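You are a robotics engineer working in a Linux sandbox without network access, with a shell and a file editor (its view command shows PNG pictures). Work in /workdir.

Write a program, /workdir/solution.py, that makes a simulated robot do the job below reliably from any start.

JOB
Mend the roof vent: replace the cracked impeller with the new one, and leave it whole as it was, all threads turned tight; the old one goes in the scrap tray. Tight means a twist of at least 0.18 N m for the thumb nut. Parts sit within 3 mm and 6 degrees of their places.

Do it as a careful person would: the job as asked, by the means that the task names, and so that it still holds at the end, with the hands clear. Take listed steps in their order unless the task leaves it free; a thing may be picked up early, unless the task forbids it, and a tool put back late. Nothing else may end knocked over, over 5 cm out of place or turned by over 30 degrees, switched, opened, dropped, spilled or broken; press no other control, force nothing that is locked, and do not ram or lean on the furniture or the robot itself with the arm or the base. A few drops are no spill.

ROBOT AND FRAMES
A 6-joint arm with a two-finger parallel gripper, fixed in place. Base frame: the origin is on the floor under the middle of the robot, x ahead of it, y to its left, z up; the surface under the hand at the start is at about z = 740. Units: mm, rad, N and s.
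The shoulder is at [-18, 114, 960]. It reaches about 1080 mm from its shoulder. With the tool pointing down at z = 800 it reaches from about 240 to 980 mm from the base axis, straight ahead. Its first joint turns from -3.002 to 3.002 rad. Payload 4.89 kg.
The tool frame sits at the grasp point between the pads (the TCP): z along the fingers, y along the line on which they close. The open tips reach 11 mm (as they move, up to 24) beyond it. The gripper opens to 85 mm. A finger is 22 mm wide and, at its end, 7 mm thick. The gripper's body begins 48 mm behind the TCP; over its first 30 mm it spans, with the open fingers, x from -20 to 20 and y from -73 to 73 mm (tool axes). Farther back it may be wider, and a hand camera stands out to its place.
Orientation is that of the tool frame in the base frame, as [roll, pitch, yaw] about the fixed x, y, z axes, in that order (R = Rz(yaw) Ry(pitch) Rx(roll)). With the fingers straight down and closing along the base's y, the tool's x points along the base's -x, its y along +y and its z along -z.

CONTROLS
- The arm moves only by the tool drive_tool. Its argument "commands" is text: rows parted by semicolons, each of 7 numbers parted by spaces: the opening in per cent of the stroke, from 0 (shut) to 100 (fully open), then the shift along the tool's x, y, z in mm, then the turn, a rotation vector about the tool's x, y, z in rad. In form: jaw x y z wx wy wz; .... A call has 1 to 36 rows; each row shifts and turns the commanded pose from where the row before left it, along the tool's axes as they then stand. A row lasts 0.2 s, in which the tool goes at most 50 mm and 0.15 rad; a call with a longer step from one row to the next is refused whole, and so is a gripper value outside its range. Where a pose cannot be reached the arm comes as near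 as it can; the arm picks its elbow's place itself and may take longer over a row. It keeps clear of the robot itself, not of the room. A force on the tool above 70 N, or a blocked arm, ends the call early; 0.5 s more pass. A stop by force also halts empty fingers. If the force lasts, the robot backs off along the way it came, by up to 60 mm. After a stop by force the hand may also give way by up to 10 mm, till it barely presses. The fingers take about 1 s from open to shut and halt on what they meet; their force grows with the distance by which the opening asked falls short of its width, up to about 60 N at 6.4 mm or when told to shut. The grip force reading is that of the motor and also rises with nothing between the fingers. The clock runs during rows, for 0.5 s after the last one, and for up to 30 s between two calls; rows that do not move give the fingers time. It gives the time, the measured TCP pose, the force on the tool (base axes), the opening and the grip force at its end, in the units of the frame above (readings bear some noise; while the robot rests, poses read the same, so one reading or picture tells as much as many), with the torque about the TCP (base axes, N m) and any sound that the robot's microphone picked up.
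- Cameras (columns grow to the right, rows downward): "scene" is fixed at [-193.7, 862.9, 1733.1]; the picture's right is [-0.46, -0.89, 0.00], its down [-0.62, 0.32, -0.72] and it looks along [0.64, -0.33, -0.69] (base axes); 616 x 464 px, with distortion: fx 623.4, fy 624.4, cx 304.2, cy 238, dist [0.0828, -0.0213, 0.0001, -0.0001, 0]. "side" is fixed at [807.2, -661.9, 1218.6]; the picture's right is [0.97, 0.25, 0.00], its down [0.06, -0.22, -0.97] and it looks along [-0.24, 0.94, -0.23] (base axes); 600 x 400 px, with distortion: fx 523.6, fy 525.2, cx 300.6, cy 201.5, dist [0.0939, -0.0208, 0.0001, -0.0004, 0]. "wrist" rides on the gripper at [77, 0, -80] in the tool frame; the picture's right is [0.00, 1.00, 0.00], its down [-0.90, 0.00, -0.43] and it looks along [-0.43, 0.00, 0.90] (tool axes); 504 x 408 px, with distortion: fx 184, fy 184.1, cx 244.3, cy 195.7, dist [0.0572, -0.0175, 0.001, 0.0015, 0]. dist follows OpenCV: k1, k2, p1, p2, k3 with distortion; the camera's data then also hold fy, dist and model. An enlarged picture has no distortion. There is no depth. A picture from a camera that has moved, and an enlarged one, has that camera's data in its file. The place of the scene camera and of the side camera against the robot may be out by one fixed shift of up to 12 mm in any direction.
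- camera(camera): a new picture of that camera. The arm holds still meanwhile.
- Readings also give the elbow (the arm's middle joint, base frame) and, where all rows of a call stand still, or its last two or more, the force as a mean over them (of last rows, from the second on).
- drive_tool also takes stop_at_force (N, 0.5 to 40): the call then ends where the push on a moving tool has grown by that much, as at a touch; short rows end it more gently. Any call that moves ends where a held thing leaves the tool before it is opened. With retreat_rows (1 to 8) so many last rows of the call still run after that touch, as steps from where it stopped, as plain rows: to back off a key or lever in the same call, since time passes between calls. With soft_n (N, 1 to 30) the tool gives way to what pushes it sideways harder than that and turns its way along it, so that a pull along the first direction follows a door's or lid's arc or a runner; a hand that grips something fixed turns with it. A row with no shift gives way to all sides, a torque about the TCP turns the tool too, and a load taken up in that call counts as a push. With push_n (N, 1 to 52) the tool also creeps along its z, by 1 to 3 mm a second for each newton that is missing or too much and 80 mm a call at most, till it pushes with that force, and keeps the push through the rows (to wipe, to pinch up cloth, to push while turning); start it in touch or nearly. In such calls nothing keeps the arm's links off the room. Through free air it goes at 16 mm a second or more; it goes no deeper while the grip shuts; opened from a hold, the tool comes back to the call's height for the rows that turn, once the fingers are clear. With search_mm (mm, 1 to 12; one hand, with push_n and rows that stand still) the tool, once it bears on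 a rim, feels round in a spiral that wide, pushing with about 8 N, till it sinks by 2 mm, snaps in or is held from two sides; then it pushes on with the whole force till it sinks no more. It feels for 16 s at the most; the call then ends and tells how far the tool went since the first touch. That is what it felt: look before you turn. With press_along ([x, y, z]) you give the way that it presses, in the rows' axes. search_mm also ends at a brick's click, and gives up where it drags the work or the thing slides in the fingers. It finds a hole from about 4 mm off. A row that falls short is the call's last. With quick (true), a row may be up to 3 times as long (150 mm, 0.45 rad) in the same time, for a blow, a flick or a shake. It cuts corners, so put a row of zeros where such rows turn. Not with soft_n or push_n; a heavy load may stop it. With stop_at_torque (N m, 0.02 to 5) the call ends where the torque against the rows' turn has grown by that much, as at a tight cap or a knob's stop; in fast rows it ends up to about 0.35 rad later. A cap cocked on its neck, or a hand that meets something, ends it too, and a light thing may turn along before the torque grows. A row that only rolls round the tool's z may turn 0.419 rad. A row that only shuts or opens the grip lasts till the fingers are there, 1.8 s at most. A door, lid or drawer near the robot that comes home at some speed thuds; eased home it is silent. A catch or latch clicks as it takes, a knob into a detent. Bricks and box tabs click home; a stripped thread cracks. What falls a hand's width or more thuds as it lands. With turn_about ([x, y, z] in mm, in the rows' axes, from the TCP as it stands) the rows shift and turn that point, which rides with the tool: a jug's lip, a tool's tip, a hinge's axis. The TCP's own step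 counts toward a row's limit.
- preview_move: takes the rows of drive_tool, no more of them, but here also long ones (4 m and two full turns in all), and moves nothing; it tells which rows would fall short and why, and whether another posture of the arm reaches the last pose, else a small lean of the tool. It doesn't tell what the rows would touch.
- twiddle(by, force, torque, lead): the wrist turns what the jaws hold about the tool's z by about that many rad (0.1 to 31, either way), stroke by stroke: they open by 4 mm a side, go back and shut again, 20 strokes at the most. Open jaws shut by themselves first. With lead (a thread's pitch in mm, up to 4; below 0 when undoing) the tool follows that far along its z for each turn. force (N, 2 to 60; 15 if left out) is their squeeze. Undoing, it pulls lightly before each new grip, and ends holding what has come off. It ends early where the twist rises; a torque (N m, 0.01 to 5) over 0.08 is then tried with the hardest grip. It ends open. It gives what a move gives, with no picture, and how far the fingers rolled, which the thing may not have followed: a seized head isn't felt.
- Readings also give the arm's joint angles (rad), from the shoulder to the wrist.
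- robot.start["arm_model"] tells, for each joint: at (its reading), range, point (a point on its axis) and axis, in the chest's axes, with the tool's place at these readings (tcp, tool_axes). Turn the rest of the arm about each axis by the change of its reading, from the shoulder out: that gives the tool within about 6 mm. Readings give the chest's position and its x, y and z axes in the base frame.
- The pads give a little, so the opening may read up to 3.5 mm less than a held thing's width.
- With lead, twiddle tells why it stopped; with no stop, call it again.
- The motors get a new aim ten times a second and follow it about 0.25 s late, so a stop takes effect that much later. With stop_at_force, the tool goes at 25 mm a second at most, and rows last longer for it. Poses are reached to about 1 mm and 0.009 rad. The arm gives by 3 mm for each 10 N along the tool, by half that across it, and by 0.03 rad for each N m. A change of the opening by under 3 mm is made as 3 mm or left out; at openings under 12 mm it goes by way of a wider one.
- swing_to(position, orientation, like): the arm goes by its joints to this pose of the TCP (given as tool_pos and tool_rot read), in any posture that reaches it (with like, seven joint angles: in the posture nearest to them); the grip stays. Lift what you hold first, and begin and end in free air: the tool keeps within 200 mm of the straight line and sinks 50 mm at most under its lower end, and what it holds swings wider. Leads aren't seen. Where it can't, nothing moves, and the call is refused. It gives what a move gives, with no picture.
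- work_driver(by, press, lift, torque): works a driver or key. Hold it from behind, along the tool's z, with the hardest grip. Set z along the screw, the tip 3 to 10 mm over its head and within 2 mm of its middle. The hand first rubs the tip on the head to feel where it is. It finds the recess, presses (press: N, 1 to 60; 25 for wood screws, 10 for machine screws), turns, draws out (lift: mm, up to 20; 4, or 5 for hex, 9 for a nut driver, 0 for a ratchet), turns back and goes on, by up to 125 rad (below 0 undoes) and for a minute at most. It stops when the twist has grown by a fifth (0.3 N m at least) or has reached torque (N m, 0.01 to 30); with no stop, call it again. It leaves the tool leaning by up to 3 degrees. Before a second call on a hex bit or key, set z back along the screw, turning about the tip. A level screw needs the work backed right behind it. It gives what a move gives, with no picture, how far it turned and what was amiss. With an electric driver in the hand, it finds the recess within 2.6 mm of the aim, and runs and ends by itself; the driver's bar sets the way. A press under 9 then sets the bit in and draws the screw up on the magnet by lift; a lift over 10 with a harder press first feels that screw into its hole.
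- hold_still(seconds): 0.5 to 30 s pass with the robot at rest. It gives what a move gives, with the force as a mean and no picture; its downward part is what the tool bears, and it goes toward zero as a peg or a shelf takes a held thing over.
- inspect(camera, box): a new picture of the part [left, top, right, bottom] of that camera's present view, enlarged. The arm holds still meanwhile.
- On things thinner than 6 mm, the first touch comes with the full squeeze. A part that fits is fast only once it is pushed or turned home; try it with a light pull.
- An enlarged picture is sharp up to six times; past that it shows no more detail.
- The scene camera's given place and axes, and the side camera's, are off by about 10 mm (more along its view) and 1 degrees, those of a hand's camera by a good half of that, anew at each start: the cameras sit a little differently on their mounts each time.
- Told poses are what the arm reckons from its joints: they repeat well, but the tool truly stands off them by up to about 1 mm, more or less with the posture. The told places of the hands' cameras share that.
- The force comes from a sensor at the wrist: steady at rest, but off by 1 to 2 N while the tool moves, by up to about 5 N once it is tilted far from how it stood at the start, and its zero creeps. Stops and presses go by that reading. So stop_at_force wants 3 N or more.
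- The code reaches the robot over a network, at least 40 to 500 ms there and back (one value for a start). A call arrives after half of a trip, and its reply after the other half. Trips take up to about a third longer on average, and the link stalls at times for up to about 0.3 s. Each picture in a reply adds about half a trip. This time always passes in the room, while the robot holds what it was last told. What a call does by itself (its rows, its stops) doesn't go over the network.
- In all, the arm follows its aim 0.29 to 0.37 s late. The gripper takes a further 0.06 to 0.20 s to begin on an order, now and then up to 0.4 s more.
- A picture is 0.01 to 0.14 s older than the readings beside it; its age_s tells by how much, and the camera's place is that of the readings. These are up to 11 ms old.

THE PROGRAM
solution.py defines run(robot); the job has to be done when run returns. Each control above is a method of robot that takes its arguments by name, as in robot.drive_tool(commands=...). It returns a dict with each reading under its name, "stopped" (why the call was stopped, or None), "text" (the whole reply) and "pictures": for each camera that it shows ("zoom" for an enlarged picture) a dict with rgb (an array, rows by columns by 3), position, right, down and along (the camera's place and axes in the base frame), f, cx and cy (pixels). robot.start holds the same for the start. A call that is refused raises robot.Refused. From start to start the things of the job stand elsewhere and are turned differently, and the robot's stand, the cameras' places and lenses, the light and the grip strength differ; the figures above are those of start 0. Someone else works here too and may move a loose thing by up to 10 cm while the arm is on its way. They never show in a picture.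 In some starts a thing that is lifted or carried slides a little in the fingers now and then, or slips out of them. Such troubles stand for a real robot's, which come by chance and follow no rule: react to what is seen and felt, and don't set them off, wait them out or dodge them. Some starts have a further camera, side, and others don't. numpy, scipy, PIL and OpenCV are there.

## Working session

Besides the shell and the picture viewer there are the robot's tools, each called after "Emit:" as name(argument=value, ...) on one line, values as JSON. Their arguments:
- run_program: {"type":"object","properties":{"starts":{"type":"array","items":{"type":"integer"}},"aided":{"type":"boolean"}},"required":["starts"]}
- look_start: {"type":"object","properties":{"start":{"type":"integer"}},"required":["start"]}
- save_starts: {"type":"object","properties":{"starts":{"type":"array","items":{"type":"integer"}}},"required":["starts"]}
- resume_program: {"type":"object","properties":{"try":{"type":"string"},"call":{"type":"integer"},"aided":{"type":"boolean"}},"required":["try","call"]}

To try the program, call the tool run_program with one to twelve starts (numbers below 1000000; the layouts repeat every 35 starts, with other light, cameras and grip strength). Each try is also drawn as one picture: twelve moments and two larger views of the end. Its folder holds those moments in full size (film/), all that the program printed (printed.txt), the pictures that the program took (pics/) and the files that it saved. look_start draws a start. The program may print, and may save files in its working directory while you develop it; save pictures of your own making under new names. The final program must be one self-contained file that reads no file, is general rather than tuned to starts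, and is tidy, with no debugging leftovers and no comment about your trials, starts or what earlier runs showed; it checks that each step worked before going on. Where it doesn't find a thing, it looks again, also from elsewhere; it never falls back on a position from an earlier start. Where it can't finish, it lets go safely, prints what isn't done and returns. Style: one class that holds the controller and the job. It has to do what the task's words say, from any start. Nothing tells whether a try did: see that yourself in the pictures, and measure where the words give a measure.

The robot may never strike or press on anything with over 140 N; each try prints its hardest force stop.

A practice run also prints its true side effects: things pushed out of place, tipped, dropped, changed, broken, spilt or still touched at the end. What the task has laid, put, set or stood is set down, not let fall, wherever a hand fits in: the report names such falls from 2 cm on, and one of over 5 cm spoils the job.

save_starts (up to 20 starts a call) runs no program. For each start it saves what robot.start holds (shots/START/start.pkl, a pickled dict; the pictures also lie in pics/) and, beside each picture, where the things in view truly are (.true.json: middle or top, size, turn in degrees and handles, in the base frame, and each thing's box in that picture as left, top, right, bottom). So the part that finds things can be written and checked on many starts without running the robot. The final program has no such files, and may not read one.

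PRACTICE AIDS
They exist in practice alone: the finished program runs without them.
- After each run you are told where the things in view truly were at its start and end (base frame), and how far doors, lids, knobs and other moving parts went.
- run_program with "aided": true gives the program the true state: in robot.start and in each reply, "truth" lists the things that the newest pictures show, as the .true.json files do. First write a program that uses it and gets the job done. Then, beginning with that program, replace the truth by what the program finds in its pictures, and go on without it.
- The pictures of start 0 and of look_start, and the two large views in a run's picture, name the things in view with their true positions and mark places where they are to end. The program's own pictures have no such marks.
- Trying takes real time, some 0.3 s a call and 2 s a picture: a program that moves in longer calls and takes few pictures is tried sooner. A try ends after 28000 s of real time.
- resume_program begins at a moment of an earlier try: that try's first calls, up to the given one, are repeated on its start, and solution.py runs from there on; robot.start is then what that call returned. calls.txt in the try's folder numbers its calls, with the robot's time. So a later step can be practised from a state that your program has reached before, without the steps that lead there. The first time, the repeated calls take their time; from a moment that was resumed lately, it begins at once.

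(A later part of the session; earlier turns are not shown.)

```bash
cd /workdir; ls; ls dev; wc -l dev/main.py; sed -n 1,420p dev/main.py
```

```text
dev
pics
runs
shots
solution.py
start0
a.png
base.py
build.sh
debug.py
e1.py
e10.py
e2.py
e3.py
e4.py
e5.py
e6.py
e7.py
e8.py
e9.py
ed.py
ev.py
fitlib.py
m_scene_0.png
m_scene_18.png
m_scene_27.png
m_scene_9.png
m_wrist_0.png
m_wrist_18.png
m_wrist_27.png
m_wrist_9.png
main.py
main_v1.py
mm.py
mont.py
off.py
t1.py
t2.py
t3.py
t4.py
t5.py
t6.py
t7.py
t8.py
t9.py
vm.py
1157 dev/main.py
"""Mend the roof vent: cowl off, nut off, impellers swapped, nut tight, cowl snapped on.

Lengths are in mm, angles in rad, poses are 4 x 4 matrices in the base frame. A part's own
frame sits in the middle of its top face, with z up along its axis.
"""
from collections import namedtuple
from itertools import product
from types import SimpleNamespace

import cv2
import numpy as np
from numpy.linalg import inv, norm
from scipy.optimize import least_squares
from scipy.spatial.transform import Rotation

# radius and height: the whole part. waist: the width of the cylinder that is gripped. bite: how
# far the fingertips reach down it. rings: its circular edges as (radius, height, the half that
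# shows). skirt: what stands out below. hues: its colour in degrees, or None for dull and dark.
Part = namedtuple("Part", "name radius height waist bite rings skirt hues")
BORE = ((5.3, 0, "all"), (4.3, -1.1, "far"))
BORED_TOP = BORE + ((13, 0, "all"), (14, -1.1, "near"))
KNOB = ((13.1, 0, "all"), (14.9, -2.2, "far"), (14.9, -21.4, "near"))
ORANGE, BRASS, RED = (9, 30), (31, 65), (-20, 9)
COWL = Part("cowl", 74, 85, 30, 19, KNOB, "rim", None)
NUT = Part("thumb nut", 14, 13, 28, 11, BORED_TOP + ((14, -12.5, "near"),), None, BRASS)
UPTURNED_NUT = NUT._replace(rings=BORE + ((13.85, 0, "all"), (14, -12, "near")))  # no chamfer
OLD = Part("cracked impeller", 47, 38, 28, 16, BORED_TOP, "blades", None)
NEW = Part("new impeller", 47, 38, 28, 16, BORED_TOP, "blades", ORANGE)
COWL_RIM = -36.4
BLADE_GAP = 2 * np.pi / 5
BLADE_ROOT, BLADE_TIP, BLADE_LEVEL, BLADE_TWIST = (14, 8.7), (46, 16.8), -28.3, 0.394

# Heights over the bench: the top of each part in its place, and the vent's own features.
SEAT = {COWL: 133, NUT: 87, OLD: 74, NEW: 74}
SPINDLE_TIP, THREAD_START, HOUSING_TOP, PLATE_TOP = 84, 81.3, 60, 10
HOUSING_RADIUS, HOUSING_WALL = 66, 6
TRAY_SIDE, TRAY_RIM, TRAY_FLOOR = 140, 30, 4
PITCH = 1.25
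TIGHT = 0.32  # N m
PUSH_LIMIT = 52  # N

STROKE = 85
SWING = 2.7  # the wrist's roll to either side of its middle
MAX_STRETCH = 808  # from shoulder to wrist, short of a straight elbow
HAND = np.array([(x * wide, y * long, z)  # the fingers with the gap between them, and the body
                 for wide, long, z in ((11, 30, 23), (11, 38, 4), (15, 50, -15), (20, 64, -45),
                                       (42, 45, -85), (45, 45, -160), (65, 65, -240))
                 for x in np.linspace(-1, 1, 5) for y in np.linspace(-1, 1, 11)]
                + [(x, y, -58) for x in (60, 80, 100) for y in (-20, 0, 20)])
TOOL_DOWN = np.diag([-1.0, 1.0, -1.0, 1.0])
UP = np.array([0.0, 0.0, 1.0])
HEADROOM, ROOM = 13, 12  # the gaps wanted under a load and beside the hand
LOOKOUT = 200  # the TCP's height over the bench for a look from above
CELL = 4
ATTEMPTS = 5


def pose_of(position=(0, 0, 0), turn=(0, 0, 0)):
    """The pose with this position and rotation vector."""
    pose = np.eye(4)
    pose[:3, :3] = Rotation.from_rotvec(turn).as_matrix()
    pose[:3, 3] = position
    return pose


def raised(pose, height):
    return pose_of(height * UP) @ pose


def apply(pose, points):
    return points @ pose[:3, :3].T + pose[:3, 3]


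def wrap(angle, period=2 * np.pi):
    return (angle + period / 2) % period - period / 2


def tilt_and_yaw(pose):
    """Splits a rotation into a yaw and the level rotation vector that tilts it afterwards."""
    axis = np.cross(UP, pose[:3, 2])
    tilt = axis * np.arctan2(norm(axis), pose[2, 2]) / max(norm(axis), 1e-9)
    level = pose_of(turn=-tilt) @ pose
    return tilt, np.arctan2(level[1, 0], level[0, 0])


def tilt_of(pose):
    return norm(tilt_and_yaw(pose)[0])


def yaw_of(pose):
    return tilt_and_yaw(pose)[1]


def tip_reach(width):
    """How far the fingertips stand beyond the TCP at this opening."""
    return np.interp(width, (0, 28, 40, 60, 85), (24, 23.5, 22.3, 19, 11))


def arc(radius, height, angles):
    """Points and tangents of a level circle."""
    cos, sin, zero = np.cos(angles), np.sin(angles), np.zeros_like(angles)
    return np.c_[radius * cos, radius * sin, height + zero], np.c_[-sin, cos, zero]


def line(start, end, count):
    """Points and tangents of a straight edge, short of its corners."""
    start, span = np.asarray(start, float), np.subtract(end, start)
    shares = np.linspace(0.2, 0.8, count)[:, None]
    return start + shares * span, np.tile(span / norm(span), (count, 1))


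def project(view, points):
    seen = apply(inv(view.pose), points)
    flat = seen[..., :2] / np.maximum(seen[..., 2:], 1)
    square = np.minimum((flat ** 2).sum(-1, keepdims=True), 4)
    return flat * (1 + view.dist[0] * square + view.dist[1] * square ** 2) * view.f + view.centre


def sample(image, pixels):
    """The image at a two-dimensional array of pixels."""
    return cv2.remap(image, pixels.astype(np.float32), None, cv2.INTER_LINEAR)


def ring_mean(image, inner, outer):
    """The mean of a top view between these distances from each of its points."""
    offsets = CELL * np.arange(-(outer // CELL), outer // CELL + 1)
    distance = np.hypot(*np.meshgrid(offsets, offsets))
    ring = (distance >= inner) & (distance < outer)
    return cv2.filter2D(image.astype(np.float32), -1, ring / ring.sum())


def has_hue(rgb, hues, saturation=0.33):
    hsv = cv2.cvtColor(rgb.astype(np.float32) / 255, cv2.COLOR_RGB2HSV)
    hue = wrap(hsv[..., 0], 360)
    return (hue > hues[0]) & (hue <= hues[1]) & (hsv[..., 1] > saturation) & (hsv[..., 2] > 0.12)


class VentRepair:
    """The arm's controller, its eyes and the job. A step that fails raises RuntimeError."""

    def __init__(self, robot):
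        self.robot = robot
        self.troubles = RuntimeError, robot.Refused
        self.read(robot.start)
        self.aim = self.tool.copy()  # the commanded pose
        self.opening = 100.0
        self.arm_axis = np.add(robot.start["chest position"], robot.start["arm_model"]["point"][0])
        self.mount = np.eye(4)  # the wrist camera's true pose in its told one
        self.lenses = {name: self.view_of(name, picture)
                       for name, picture in robot.start["pictures"].items()}
        self.told_mount = inv(self.tool) @ self.lenses["wrist"].told
        self.bench = 740.0
        self.vent = None  # the spindle's axis, at the height of the bench
        self.tray = None
        self.where = {}  # each part's last known pose
        self.held = None
        self.grip = None  # the held part's pose in the tool frame
        self.floor = None  # map of the free bench
        self.blade_yaw = None
        self.fastened = set()
        self.fallen = set()  # parts whose pose is only a guess
        self.snags = []  # where the fingertips have met something
        self.idle_twist = self.twist

    # ---- Arm ----

    def read(self, reply):
        self.reply = reply
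        self.tool = pose_of(reply["tool_pos"],
                            Rotation.from_euler("xyz", reply["tool_rot"]).as_rotvec())
        self.width = reply["width"]
        self.thrust = reply["wrist_force"][2]
        self.twist = reply["torque"][2]

    def follow(self, path, **guard):
        """Runs through the poses, one a row. Returns whether it was stopped on the way."""
        for first in range(0, len(path), 36):
            poses = [self.aim] + path[first:first + 36]
            rows = []
            for before, after in zip(poses, poses[1:]):
                step = inv(before) @ after
                row = [self.opening, *step[:3, 3], *Rotation.from_matrix(step[:3, :3]).as_rotvec()]
                rows.append(" ".join(f"{value:.5f}" for value in row))
            self.read(self.robot.drive_tool(commands="; ".join(rows), **guard))
            self.aim = poses[-1].copy()
            stopped = self.reply["stopped"] or ""
            if "row's line" in stopped:
                way = np.linspace(poses[0][:3, 3], poses[-1][:3, 3], 500)
                self.aim[:3, 3] = way[norm(way - self.tool[:3, 3], axis=1).argmin()]
            elif stopped or "out of reach" in self.reply["text"]:
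                self.aim = self.tool.copy()
            if self.held and self.width < self.held.waist / 4:
                part, self.held = self.held, None
                self.where[part] = self.landing(part, self.tool @ self.grip)
                self.fallen.add(part)
                raise RuntimeError(f"the {part.name} slipped out of the fingers")
            if stopped:
                return True
        return False

    def rest(self):
        self.follow([self.aim] * 3)

    def jaws(self, width):
        self.opening = 100 * width / STROKE
        self.follow([self.aim])

    def facing(self, position):
        """The heading of the arm's plane with the wrist over this position."""
        x, y = (position - self.arm_axis)[:2]
        return np.arctan2(y, x) - np.arcsin(134 / max(np.hypot(x, y), 200))

    def stretch(self, pose):
        """The distance from the shoulder to the first wrist joint at this tool pose."""
        wrist = pose[:3, 3] - 242 * pose[:3, 2]
        facing = self.facing(wrist)
        ahead = np.array([np.cos(facing), np.sin(facing), 0])
        lean = np.arctan2(pose[:3, 2] @ ahead, -pose[2, 2])
        wrist -= self.arm_axis
        return np.hypot(wrist @ ahead - 100 * np.cos(lean), wrist[2] - 100 * np.sin(lean))

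    def within_reach(self, pose):
        """The pose, leaning outward about the TCP as far as it takes to reach it."""
        facing = self.facing(pose[:3, 3])
        for lean in np.arange(0, 0.8, 0.02):
            leaning = pose_of(turn=lean * np.array([np.sin(facing), -np.cos(facing), 0])) @ pose
            leaning[:3, 3] = pose[:3, 3]
            if self.stretch(leaning) <= MAX_STRETCH:
                return leaning
        raise RuntimeError("a place is out of reach")

    def pointing_down(self, position, roll=0.0, lean=0.0):
        """The tool at this position, its camera toward the robot unless it is rolled."""
        heading = self.facing(position) + roll
        return pose_of(position, heading * UP) @ pose_of(turn=(0, -lean, 0)) @ TOOL_DOWN

    def roll_of(self, pose):
        return wrap(yaw_of(pose @ TOOL_DOWN) - self.facing(pose[:3, 3]))

    def leg(self, start, end):
        """Poses from start to end, eased in and out, with the wrist inside its range."""
        ends = np.array([[*pose[:3, 3], *tilt_and_yaw(pose @ TOOL_DOWN)[0],
                          self.facing(pose[:3, 3]) + self.roll_of(pose)] for pose in (start, end)])
        span = ends[1] - ends[0]
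        rows = max(norm(span[:3]) / 36, (norm(span[3:6]) + abs(span[6])) / 0.11)
        shares = np.linspace(0, 1, int(rows) + 2)[1:]
        shares -= 0.3 * np.sin(2 * np.pi * shares) / (2 * np.pi)
        return [pose_of(state[:3], state[3:6]) @ pose_of(turn=state[6] * UP) @ TOOL_DOWN
                for state in ends[0] + shares[:, None] * span]

    def move(self, *stations):
        """Goes through free air by way of the stations and comes to rest at the last."""
        path = [self.aim]
        for station in stations:
            path += self.leg(path[-1], station) + [station]
        goal, path = path[-1], path[1:]
        for tolerance in (1.4, 1.4, 3):
            if self.follow(path + [goal]) and (self.held or "left" not in self.reply["stopped"]):
                raise RuntimeError("the arm was stopped: " + self.reply["stopped"])
            miss = inv(goal) @ self.tool
            turn = Rotation.from_matrix(miss[:3, :3]).as_rotvec()
            if norm(miss[:3, 3]) < tolerance and norm(turn) < 0.01 * tolerance:
                self.aim = goal @ pose_of(0.2 * miss[:3, 3], 0.2 * turn)
                return
            if norm(self.reply["wrist_force"]) > 10:
                raise RuntimeError("the hand met something on its way")
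            self.rest()
            self.aim = self.tool.copy()
            path = self.leg(self.aim, goal) + [goal]
        raise RuntimeError("the arm did not get to its goal")

    def travel_height(self):
        """The TCP's height at which the hand and its load pass over everything."""
        tops = [pose[2, 3] for part, pose in self.where.items() if part != self.held]
        top = max(tops + [self.bench + (SPINDLE_TIP if self.where else SEAT[COWL])])
        hang = self.tool[2, 3] - self.underside() if self.held else tip_reach(0)
        return top + hang + HEADROOM

    def travel(self, goal):
        """Goes up, across and down to the goal; straight there if it lies above or below."""
        stations = []
        if norm(goal[:2, 3] - self.aim[:2, 3]) > (5 if self.held else 20):
            height = self.travel_height()
            stations = [raised(pose, height - pose[2, 3]) for pose in (self.aim, goal)
                        if pose[2, 3] < height - 1]
        self.move(*map(self.within_reach, stations + [goal]))

    def feel(self, shift, step=1.5):
        """Shifts the hand slowly until it touches something. Returns whether it did."""
        shares = np.linspace(0, 1, int(norm(shift) / step) + 2)[1:]
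        return self.follow([pose_of(share * shift) @ self.aim for share in shares], stop_at_force=4)

    def nudge(self, height):
        """Aims higher or lower, whatever the hand bears on, and reads the force at rest."""
        shares = np.linspace(0, 1, int(abs(height) / 2) + 2)[1:]
        self.follow([raised(self.aim, share * height) for share in (*shares, 1, 1)])

    def spin(self, angle, step, pitch=0.0, axis=None, **guard):
        """Turns the hand anticlockwise, seen from above, about its own axis or the one given."""
        axis = self.aim @ TOOL_DOWN if axis is None else axis
        offset = inv(axis) @ self.aim
        angles = np.linspace(0, angle, int(abs(angle) / step) + 2)[1:]
        return self.follow([axis @ pose_of(pitch * a / (2 * np.pi) * UP, a * UP) @ offset
                            for a in angles], **guard)

    # ---- Pictures ----

    def view_of(self, camera, picture):
        told = np.eye(4)
        told[:3] = np.array([picture[key] for key in ("right", "down", "along", "position")]).T
        return SimpleNamespace(
            camera=camera, rgb=np.ascontiguousarray(picture["rgb"]), told=told,
            pose=told @ self.mount if camera == "wrist" else told,
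            f=np.array([picture["f"], picture.get("fy", picture["f"])]),
            centre=np.array([picture["cx"], picture["cy"]]), dist=picture.get("dist", (0, 0)))

    def look(self, camera="wrist"):
        return self.view_of(camera, self.robot.camera(camera=camera)["pictures"][camera])

    def zoom(self, camera, point, radius):
        """An enlarged view of the ball with this radius about the point, with its edges."""
        lens = self.lenses[camera]
        if camera == "wrist":
            lens.pose = self.tool @ self.told_mount @ self.mount
        size = np.array(lens.rgb.shape[1::-1])
        depth = max(apply(inv(lens.pose), point)[2], radius)
        half = size / 2 * np.clip(2 * lens.f[1] * radius / depth / size[1], 1 / 7, 1)
        middle = np.clip(project(lens, point), half, size - half)
        box = [int(round(value)) for value in (*(middle - half), *(middle + half))]
        view = self.view_of(camera, self.robot.inspect(camera=camera, box=box)["pictures"]["zoom"])
        return self.with_edges(view)

    @staticmethod
    def with_edges(view):
        """Adds the colour structure tensor, as (xx, yy, xy), and the level of its noise."""
        smooth = cv2.GaussianBlur(16 * np.sqrt(view.rgb.astype(np.float32)), (0, 0), 1.2)
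        dx, dy = (cv2.Sobel(smooth, cv2.CV_32F, *order) / 8 for order in ((1, 0), (0, 1)))
        view.tensor = np.dstack([(dx * dx).sum(2), (dy * dy).sum(2), (dx * dy).sum(2)])
        view.noise = 2.5 * np.median(view.tensor[..., :2].sum(2)) + 0.2
        xx, yy, xy = cv2.split(view.tensor)
        field = np.dstack([xx - yy, 2 * xy]) / (xx + yy + 4 * view.noise)[..., None]
        view.field = cv2.GaussianBlur(field.astype(np.float32), (0, 0), 2)
        return view

    def in_sight(self, view, points):
        """Which of the points are in the picture and not behind the gripper."""
        pixels = project(view, points)
        shown = ((pixels > 3) & (pixels < np.array(view.rgb.shape[1::-1]) - 4)).all(-1)
        if view.camera != "wrist":
            return shown
        eye = apply(inv(self.tool), view.pose[:3, 3])
        rays = apply(inv(self.tool), points) - eye
        for plane in (13, 0, -13):
            share = (plane - eye[0]) / np.minimum(rays[..., 0], -1e-6)
            aside = abs(eye[1] + share * rays[..., 1]) - self.width / 2
            behind = tip_reach(self.width) + 2 - eye[2] - share * rays[..., 2]
            shown &= ~((share < 1) & (behind > 0) & ((aside > -0.7) | (behind > 50))
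                       & (aside < 16 + 1.3 * behind))
        return shown

    def top_view(self, view, centre, height, reach):
        """Grid points on a level square, their colours in the view, and which of them show."""
        steps = np.arange(-reach, reach + 1, CELL, dtype=float)
        points = np.dstack([*np.meshgrid(centre[0] + steps, centre[1] + steps),
                            np.full((len(steps),) * 2, height)])
        return points, sample(view.rgb, project(view, points)), self.in_sight(view, points)

    # ---- Fitting a part's edges to a picture ----

    @staticmethod
    def core_edges(part, eye):
        """Points and tangents of the edges of the gripped cylinder, seen from the eye."""
        toward, distance = np.arctan2(eye[1], eye[0]), np.hypot(eye[0], eye[1])
        edges = []
        for radius, height, half in part.rings:
            near = np.arccos(min(radius / distance, 1))
            span = {"all": (0, 6.15), "near": (-0.9 * near, 0.9 * near),
                    "far": (near, 2 * np.pi - near)}[half]
            if span[1] > span[0]:
                count = int((span[1] - span[0]) * np.sqrt(radius) * 2) + 2
                edges.append(arc(radius, height, toward + np.linspace(*span, count)))
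        radius = part.waist / 2
        if distance > 2 * radius:
            flanks = toward + np.arccos(radius / distance) * np.array([-1, 1])
            edges += [line(top, top - part.bite * UP, 6) for top in arc(radius, -1, flanks)[0]]
        return edges

    @staticmethod
    def outer_edges(part, eye):
        """The same for the cowl's rim or an impeller's blades."""
        if not part.skirt:
            return []
        if part.skirt == "rim":
            return [arc(part.radius, COWL_RIM, np.arange(0, 6.28, 0.07))]
        corners = np.array([(r, side * w, 0) for (r, w), side in
                            ((BLADE_ROOT, -1), (BLADE_TIP, -1), (BLADE_TIP, 1), (BLADE_ROOT, 1))])
        edges = []
        for angle in np.arange(5) * BLADE_GAP:
            blade = pose_of(BLADE_LEVEL * UP, angle * UP) @ pose_of(turn=(BLADE_TWIST, 0, 0))
            outline = apply(blade, corners)
            edges += [line(start, end, 8) for start, end in zip(outline, outline[1:])]
        points, tangents = map(np.vstack, zip(*edges))
        to_hub_top = (eye - points) * (-points[:, 2:] / (eye[2] - points[:, 2:]))
        shown = np.all([norm((points + share * to_hub_top)[:, :2], axis=1) > part.waist / 2 + 1
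                        for share in (0.25, 0.5, 0.75, 1)], axis=0)
        return [(points[shown], tangents[shown])]

    def outline(self, view, part, pose, core=True, outer=True):
        """The visible edge points of a part at this pose, with their pixels and normals."""
        eye = apply(inv(pose), view.pose[:3, 3])
        edges = (self.core_edges(part, eye) if core else []) + (
            self.outer_edges(part, eye) if outer else [])
        points, tangents = map(np.vstack, zip(*edges))
        shown = self.in_sight(view, apply(pose, points))
        points, tangents = points[shown], tangents[shown]
        pixels = project(view, apply(pose, points))
        along = project(view, apply(pose, points + 0.1 * tangents)) - pixels
        normals = along[:, ::-1] * (1, -1) / (norm(along, axis=1, keepdims=True) + 1e-9)
        return points, pixels, normals
```

```bash
cd /workdir; sed -n 420,800p dev/main.py
```

```text
    @staticmethod
    def snap(view, pixels, normals, window):
        """The way along each normal to the nearest clear edge; nan where there is none."""
        if not len(pixels):
            return np.zeros(0)
        offsets = np.arange(-window - 1, window + 1.1, 0.5)
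        tensor = sample(view.tensor, pixels[:, None] + offsets[:, None] * normals[:, None])
        x, y = normals.T
        across = np.einsum("nkc,cn->nk", tensor, [x * x, y * y, 2 * x * y])
        left, middle, right = across[:, :-2], across[:, 1:-1], across[:, 2:]
        peak = ((middle > left) & (middle >= right) & (middle > view.noise)
                & (middle > 0.7 * tensor[:, 1:-1, :2].sum(2)))
        exact = offsets[1:-1] + 0.25 * (right - left) / np.maximum(2 * middle - left - right, 1e-9)
        merit = peak * middle / (middle + 4 * view.noise) / (1 + (offsets[1:-1] / window) ** 2)
        best = np.arange(len(pixels)), merit.argmax(1)
        return np.where(peak[best], exact[best], np.nan)

    def refine(self, view, part, pose, windows, outer):
        """Draws the pose onto the picture's edges. Returns it with its matches and quality."""
        free = np.array([1, 1, outer and part.skirt == "blades"])  # a round outline tells no yaw
        for window in windows:
            points, pixels, normals = self.outline(view, part, pose, outer=outer)
            offsets = self.snap(view, pixels, normals, window)
            good = np.isfinite(offsets)
            if good.sum() < 30:
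                return None
            points, normals = points[good], normals[good]
            pixels = pixels[good] + offsets[good, None] * normals

            def misfit(change):
                moved = apply(pose @ pose_of(change[:3], change[3:] * free), points)
                return np.r_[((project(view, moved) - pixels) * normals).sum(1),
                             change * (0.02, 0.02, 0.02, 2, 2, 2)]

            solution = least_squares(misfit, np.zeros(6), loss="cauchy", f_scale=window / 3,
                                     x_scale="jac", max_nfev=12)
            pose = pose @ pose_of(solution.x[:3], solution.x[3:] * free)
        tolerance = max(1.4, 0.3 * view.f[0] / norm(pose[:3, 3] - view.pose[:3, 3]))
        quality = (abs(solution.fun[:-6]) < tolerance).sum() / len(good)
        return SimpleNamespace(model=part, pose=pose, quality=quality, view=view,
                               points=points, pixels=pixels, normals=normals)

    def placings(self, view, part, guess):
        """The likeliest poses of the part's core anywhere in the picture, near the guess's."""
        field = view.field[::2, ::2].copy()
        eye, found = view.pose[:3, 3], []
        for scale, *tilt in product((0.86, 0.93, 1, 1.07, 1.15), (-0.3, 0, 0.3), (-0.3, 0, 0.3)):
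            pose = guess @ pose_of(turn=(*tilt, 0))
            pose[:3, 3] = eye + scale * (guess[:3, 3] - eye)
            _, pixels, normals = self.outline(view, part, pose, outer=False)
            if len(pixels) < 40:
                continue
            corner = pixels.min(0)
            cells = np.rint((pixels - corner) / 2).astype(int)
            stencil = np.zeros((*(cells.max(0)[::-1] + 1), 2), np.float32)
            x, y = normals.T
            np.add.at(stencil, (cells[:, 1], cells[:, 0]), np.c_[x * x - y * y, 2 * x * y])
            scores = cv2.matchTemplate(field, stencil, cv2.TM_CCORR) / len(pixels)
            depth = apply(inv(view.pose), pose[:3, 3])[2]
            for _ in range(3):
                _, score, _, best = cv2.minMaxLoc(scores)
                shift = view.pose[:3, :2] @ ((2 * np.array(best) - corner) * depth / view.f)
                if self.colour_suits(view, part, pose_of(shift) @ pose):
                    found.append((score, pose_of(shift) @ pose))
                    break
                cv2.circle(scores, best, max(stencil.shape) // 2, 0, -1)
        return [pose for _, pose in sorted(found, key=lambda entry: -entry[0])[:5]]

    def with_blades_placed(self, view, part, pose):
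        """The pose, turned and tilted about the hub's top to where the blades' edges fit best."""
        def fitting(turned):
            _, pixels, normals = self.outline(view, part, turned, core=False)
            x, y = normals.T
            field = sample(view.field, pixels[None])[0] if len(pixels) else np.zeros((0, 2))
            return (field * np.c_[x * x - y * y, 2 * x * y]).sum()

        tilts = np.linspace(-0.16, 0.16, 5)
        yaws = np.linspace(-BLADE_GAP / 2, BLADE_GAP / 2, 18, endpoint=False)
        return max((pose @ pose_of(turn=(x, y, 0)) @ pose_of(turn=yaw * UP)
                    for x, y, yaw in product(tilts, tilts, yaws)), key=fitting)

    def colour_suits(self, view, part, pose):
        """Whether the part's core has its colour; the top may glare, the wall may mirror."""
        def colours(radius, height, spread):
            points = arc(radius, height, np.arctan2(y, x) + np.linspace(-spread, spread, 12))[0]
            return sample(view.rgb, project(view, apply(pose, points))[None])

        x, y, _ = apply(inv(pose), view.pose[:3, 3])
        top, wall = colours(9, 0, 3), colours(part.waist / 2, -5, 0.7)
        vivid = has_hue(np.hstack([top, wall]), (RED[0], BRASS[1]), 0.5).mean()
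        if not part.hues:
            return vivid <= 0.4
        glare = (has_hue(top, (RED[0], BRASS[1]), 0.2) & (top.max(2) > 215)).mean()
        top_suits = has_hue(top, part.hues, 0.1) | (top.min(2) > 225)
        return (max(vivid, glare) > 0.4
                and max(top_suits.mean(), has_hue(wall, part.hues).mean()) > 0.5)

    def match(self, view, part, guess):
        """The best fit of the part in an enlarged view, or None if it does not show."""
        fits = []
        for pose in self.placings(view, part, guess):
            fit = self.refine(view, part, pose, (5, 3, 2), outer=False)
            if fit and part.skirt:
                pose = fit.pose if part == COWL else self.with_blades_placed(view, part, fit.pose)
                fit = self.refine(view, part, pose, (9, 5, 3, 2), outer=True)
            if fit and self.colour_suits(view, part, fit.pose):
                fits.append(fit)
                if fit.quality > 0.8:
                    break
        best = max(fits, key=lambda fit: fit.quality, default=None)
        return best if best and best.quality > 0.55 else None

    def sight(self, part, guess, slack, camera="wrist"):
        """Looks for the part within the slack of the guessed pose, without moving."""
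        middle = apply(guess, -0.4 * part.height * UP)
        return self.match(self.zoom(camera, middle, part.radius + slack), part, guess)

    # ---- Finding things ----

    def in_bounds(self, points):
        """Which points are in reach, near the vent and not behind it, where the placard stands."""
        distance = norm((points - self.arm_axis)[..., :2], axis=-1)
        in_reach = (distance > 280) & (distance < 1050)
        if self.vent is None:
            return in_reach
        offsets = apply(inv(self.vent_frame()), points)
        return in_reach & (norm(offsets[..., :2], axis=-1) < 400) & (offsets[..., 0] < 130)

    def vent_frame(self):
        """The vent's place, with x pointing away from the arm."""
        x, y = (self.vent - self.arm_axis)[:2]
        return pose_of(self.vent, np.arctan2(y, x) * UP)

    def blobs(self, view, part):
        """Poses at which the view's colours suggest the part, the likeliest first."""
        centre, reach, height = (self.arm_axis, 1100, SEAT[COWL]) if self.vent is None else (
            self.vent, 500, part.height)
        height += self.bench
        points, rgb, shown = self.top_view(view, centre, height - min(0.4 * part.height, 9), reach)
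        grey = rgb.mean(2) + 5
        if part == COWL:
            hat = self.top_view(view, centre, height + COWL_RIM + 4, reach)[1].mean(2) + 5
            bright = ring_mean(hat, 46, 66)
            spread = np.sqrt(abs(ring_mean(hat ** 2, 46, 66) - bright ** 2))
            score = (bright - ring_mean(np.where(shown, grey, 255), 0, 11) - 2 * spread) / bright
        else:
            mask = has_hue(rgb, part.hues) if part.hues else (
                (grey < 0.8 * ring_mean(grey, 70, 120)) & ~has_hue(rgb, (-180, 180)))
            score = (ring_mean(mask & shown, 0, 0.9 * part.radius)
                     - ring_mean(mask & shown, 1.4 * part.radius, 2.5 * part.radius))
        score, guesses = cv2.GaussianBlur(score * shown * self.in_bounds(points), (0, 0), 1), []
        while len(guesses) < 4 and score.max() > 0.15:
            cell = cv2.minMaxLoc(score)[3]
            guesses.append(pose_of((*points[cell[::-1]][:2], height)))
            cv2.circle(score, cell, (part.radius + 20) // CELL, 0, -1)
        return guesses

    def lookouts(self):
        """Yields views of the work place: the fixed camera's and the hand's from many sides."""
        if self.vent is None:
            yield self.look("scene")
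            start = self.facing(self.tool[:3, 3])
            places = [self.arm_axis * (1, 1, 0) + (600 * np.cos(a), 600 * np.sin(a), 0)
                      for a in start + np.array([0.2, 0.7, -0.3, 1.2, -0.8])]
            stations = [(place + (self.bench + 320) * UP, 0) for place in places]
        else:
            stations = [(apply(self.vent_frame(), np.array([ahead, left, LOOKOUT])), roll)
                        for ahead, left, roll in ((-90, 0, 0), (0, 130, 0), (0, -130, 0),
                                                  (-10, 0, SWING), (-220, 150, 0), (-220, -150, 0))]
        for position, roll in stations:
            self.travel(self.pointing_down(position, roll))
            yield self.look()
        yield self.look("scene")

    def search(self, part):
        """Yields rough poses of the part, looking from one place after another."""
        for view in self.lookouts():
            guesses = self.blobs(view, part)
            if part in self.where:
                guesses.append(pose_of(self.vent + SEAT[part] * UP))
                guesses.sort(key=lambda guess: norm(guess[:2, 3] - self.where[part][:2, 3]))
            for guess in guesses:
                fit = self.sight(part, guess, 25, view.camera)
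                if fit and self.in_bounds(fit.pose[:3, 3]):
                    yield fit.pose
                    break

    def plausible(self, part, pose):
        """Whether the part could lie there: on the bench, or on the vent if it is close to it."""
        highest = SEAT[part] + 25 if self.off_axis(pose) < part.radius + 85 else part.height + 40
        return (self.in_bounds(pose[:3, 3]) and tilt_of(pose) < 0.8
                and part.height / 2 - 5 < pose[2, 3] - self.bench < highest)

    def scout(self, part, guess):
        """Checks a rough guess from high above and feels its way down to a closer look."""
        if not self.in_bounds(guess[:3, 3]):
            return None
        self.travel(self.pointing_down((*guess[:2, 3], self.bench + LOOKOUT)) @ pose_of((60, 0, 0)))
        fit = self.sight(part, guess, 45)
        if not fit or not self.plausible(part, fit.pose):
            return None
        hover = self.hover(part, fit.pose)
        self.move(self.within_reach(raised(hover, max(self.aim[2, 3] - hover[2, 3], 0))))
        if self.feel(hover[:3, 3] - self.aim[:3, 3], 5):
            self.rise()
            return None
        return self.examine(part, fit.pose)

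    def examine(self, part, guess):
        """Brings the hand over the guess and measures the part there. None if it isn't there."""
        for _ in range(3):
            self.travel(self.hover(part, guess))
            fit = self.sight(part, guess, 16)
            if not fit or not self.plausible(part, fit.pose):
                return None
            pose = self.supported(part, fit)
            shift, guess = norm(pose[:3, 3] - guess[:3, 3]), pose
            if shift < 10:
                return guess
        return None

    def supported(self, part, fit):
        """The fit's pose. The small nut's distance is taken from what it stands on."""
        if part != NUT or tilt_of(fit.pose) > 0.12:
            return fit.pose
        ray = fit.pose[:3, 3] - fit.view.pose[:3, 3]
        line_of_sight = fit.pose[:3, 3] + np.arange(-6, 6, 0.1)[:, None] * ray / norm(ray)
        for miss in (norm((line_of_sight - self.vent)[:, :2], axis=1),
                     abs(line_of_sight[:, 2] - self.bench - part.height)):
            if miss.min() < 1.2:
                return pose_of(line_of_sight[miss.argmin()])
        return fit.pose

    def find(self, part):
        """Measures the part where it was last, or else searches; the hand ends over it."""
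        self.jaws(part.waist + 16)
        last, pose = self.where.get(part), None
        if last is not None:
            pose = self.scout(part, last) if part in self.fallen else self.examine(part, last)
        if pose is None:
            poses = (self.scout(part, guess) for guess in self.search(part))
            pose = next((pose for pose in poses if pose is not None), None)
        if pose is None:
            raise RuntimeError(f"the {part.name} is nowhere to be seen")
        if last is not None and part in (COWL, NUT):
            pose = pose @ pose_of(turn=(yaw_of(last) - yaw_of(pose)) * UP)
        self.where[part] = pose
        self.fallen.discard(part)
        return pose

    def spot_tray(self, view):
        """Notes the tray's pose on the bench if the view shows it. Returns whether it does."""
        red, shown = True, True
        for height in (0, TRAY_RIM):
            points, rgb, visible = self.top_view(view, self.vent, self.bench + height, 440)
            if self.held and view.camera == "wrist":
                load = apply(self.tool @ self.grip, BLADE_LEVEL * UP) - view.pose[:3, 3]
                rays = points - view.pose[:3, 3]
                visible &= norm(np.cross(rays, load), axis=2) > self.held.radius * norm(rays, axis=2)
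            red, shown = red & has_hue(rgb, RED), shown & visible
        votes = (np.where(red, 1, -0.5) * shown).astype(np.float32)
        x, y = np.meshgrid(*[np.arange(-120, 121, CELL)] * 2)
        found = []
        for yaw in np.arange(0, np.pi / 2, 0.05):
            edge = np.maximum(abs(x * np.cos(yaw) + y * np.sin(yaw)),
                              abs(y * np.cos(yaw) - x * np.sin(yaw))) - TRAY_SIDE / 2
            stencil = (edge < 0) * 1.0 - ((edge > 0) & (edge < 14))
            _, score, _, cell = cv2.minMaxLoc(cv2.filter2D(votes, -1, stencil))
            found.append((score / (edge < 0).sum(), cell[::-1], yaw))
        score, cell, yaw = max(found)
        if score > 0.3:
            self.tray = pose_of((*points[cell][:2], self.bench), yaw * UP)
        return score > 0.3

    def find_tray(self):
        if not self.spot_tray(self.look()) and not any(map(self.spot_tray, self.lookouts())):
            raise RuntimeError("the scrap tray is nowhere to be seen")

    def stand_back(self):
        self.travel(self.pointing_down(apply(self.vent_frame(), np.array([-150, 0, 280]))))

    def survey(self):
        """Maps how much bare bench there is about each point near the vent."""
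        self.stand_back()
        view = self.look()
        self.spot_tray(view)
        points, rgb, shown = self.top_view(view, self.vent, self.bench, 480)
        tone = cv2.GaussianBlur(np.log(rgb.astype(np.float32) + 10), (0, 0), 1.3)
        plain = shown & (np.hypot(*np.gradient(tone, axis=(0, 1))).max(2) < 0.022)
        _, labels = cv2.connectedComponents(plain.astype(np.uint8), connectivity=4)
        near = plain & (norm(points - self.vent, axis=2) < 280)
        bare = labels == np.bincount(labels[near], minlength=2)[1:].argmax() + 1
        self.floor = points, CELL * cv2.distanceTransform(bare.astype(np.uint8), cv2.DIST_L2, 5)

    def clear_spot(self, part):
        """The point of the bench nearest the vent with room for the part and the hand."""
        points, room = self.floor
        wanted = part.radius + 45
        merit = np.minimum(room, wanted) - 0.05 * norm(points - self.vent, axis=2)
        distance = norm((points - self.arm_axis)[..., :2], axis=2)
        merit[(room < part.radius + 12) | (distance < 380) | (distance > 860)
              | ~self.in_bounds(points)] = -np.inf
        if not np.isfinite(merit.max()):
            raise RuntimeError(f"there is no room to put the {part.name} down")
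        return points[np.unravel_index(merit.argmax(), merit.shape)]

    def block_spot(self, spot, radius):
        points, room = self.floor
        self.floor = points, np.minimum(room, norm(points - spot, axis=2) - radius)

    # ---- Measuring the vent and the wrist camera ----

    def adjust(self, fits, top=None):
        """Solves for the camera's mount and the knob's place; top is its height, if felt."""
        def misfit(values):
            mount, errors = pose_of(values[:3], values[3:6]), []
            for fit in fits:
                fit.view.pose = fit.view.told @ mount
                pixels = project(fit.view, fit.points @ levelled[id(fit)].T + values[6:])
                errors.append(((pixels - fit.pixels) * fit.normals).sum(1))
            errors = np.concatenate(errors)
            return np.r_[errors / np.sqrt(1 + abs(errors)), values[:3] / 10, values[3:6] * 50,
                         0 if top is None else 100 * (values[8] - top)]

        levelled = {id(fit): pose_of(turn=yaw_of(fit.pose) * UP)[:3, :3] for fit in fits}
        solution = least_squares(misfit, np.r_[np.zeros(6), fits[0].pose[:3, 3]], x_scale="jac")
        if np.median(abs(solution.fun)) > 0.8:
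            raise RuntimeError("the views of the cowl do not agree")
        self.mount = pose_of(solution.x[:3], solution.x[3:6])
        return solution.x[6:]

    def find_vent(self):
        for rough in self.search(COWL):
            try:
                return self.measure_vent(pose_of((*rough[:2, 3], self.bench + SEAT[COWL])))
            except self.troubles as trouble:
                print(f"Setback: {trouble}")
                self.rise()
        raise RuntimeError("the vent is nowhere to be seen")

    def measure_vent(self, guess):
        """Views the cowl from all round and feels its knob: gives the vent, bench and mount."""
        self.jaws(STROKE)
        self.travel(self.pointing_down(guess[:3, 3] + 100 * UP))
        fit = self.sight(COWL, guess, 50)
        if not fit or tilt_of(fit.pose) > 0.3:
            raise RuntimeError("the cowl is not where it seemed to be")
        knob, fits = fit.pose[:3, 3], []
        for left, height, roll, lean in ((40, 75, 0, 0), (-40, 75, 0, 0), (0, 50, 0, 0.3),
                                         (0, 45, 2.1, 0), (0, 45, 0, 0), (0, 45, -2.1, 0)):
            station = self.pointing_down(knob + height * UP, roll, lean) @ pose_of((0, left, 0))
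            self.move(self.within_reach(station))
            fits.append(self.sight(COWL, pose_of(knob), 20))
        fits = [fit for fit in fits if fit]
        if len(fits) < 5:
            raise RuntimeError("the cowl did not show from all sides")
        knob = self.adjust(fits)
        self.jaws(0)
        self.move(self.within_reach(self.pointing_down(knob + (tip_reach(0) + 15) * UP)))
        touched = self.feel(-30 * UP)
        top = self.tool[2, 3] - tip_reach(0)
        self.move(self.within_reach(raised(self.aim, 25)))
        if not touched:
            raise RuntimeError("the fingers did not meet the cowl's knob")
        knob = self.adjust(fits, top)
        self.bench = top - SEAT[COWL]
        self.vent = np.array([*knob[:2], self.bench])
        self.where = {part: pose_of(self.vent + SEAT[part] * UP) for part in (COWL, NUT, OLD)}

    # ---- Handling parts ----

    def off_axis(self, pose):
        return norm(pose[:2, 3] - self.vent[:2])

    def seated(self, part, pose):
        return (self.off_axis(pose) < 2.5 and tilt_of(pose) < 0.07
                and abs(pose[2, 3] - self.bench - SEAT[part]) < 1.6)

    def landing(self, part, pose):
        """Where a part that falls from this pose is likeliest to end."""
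```

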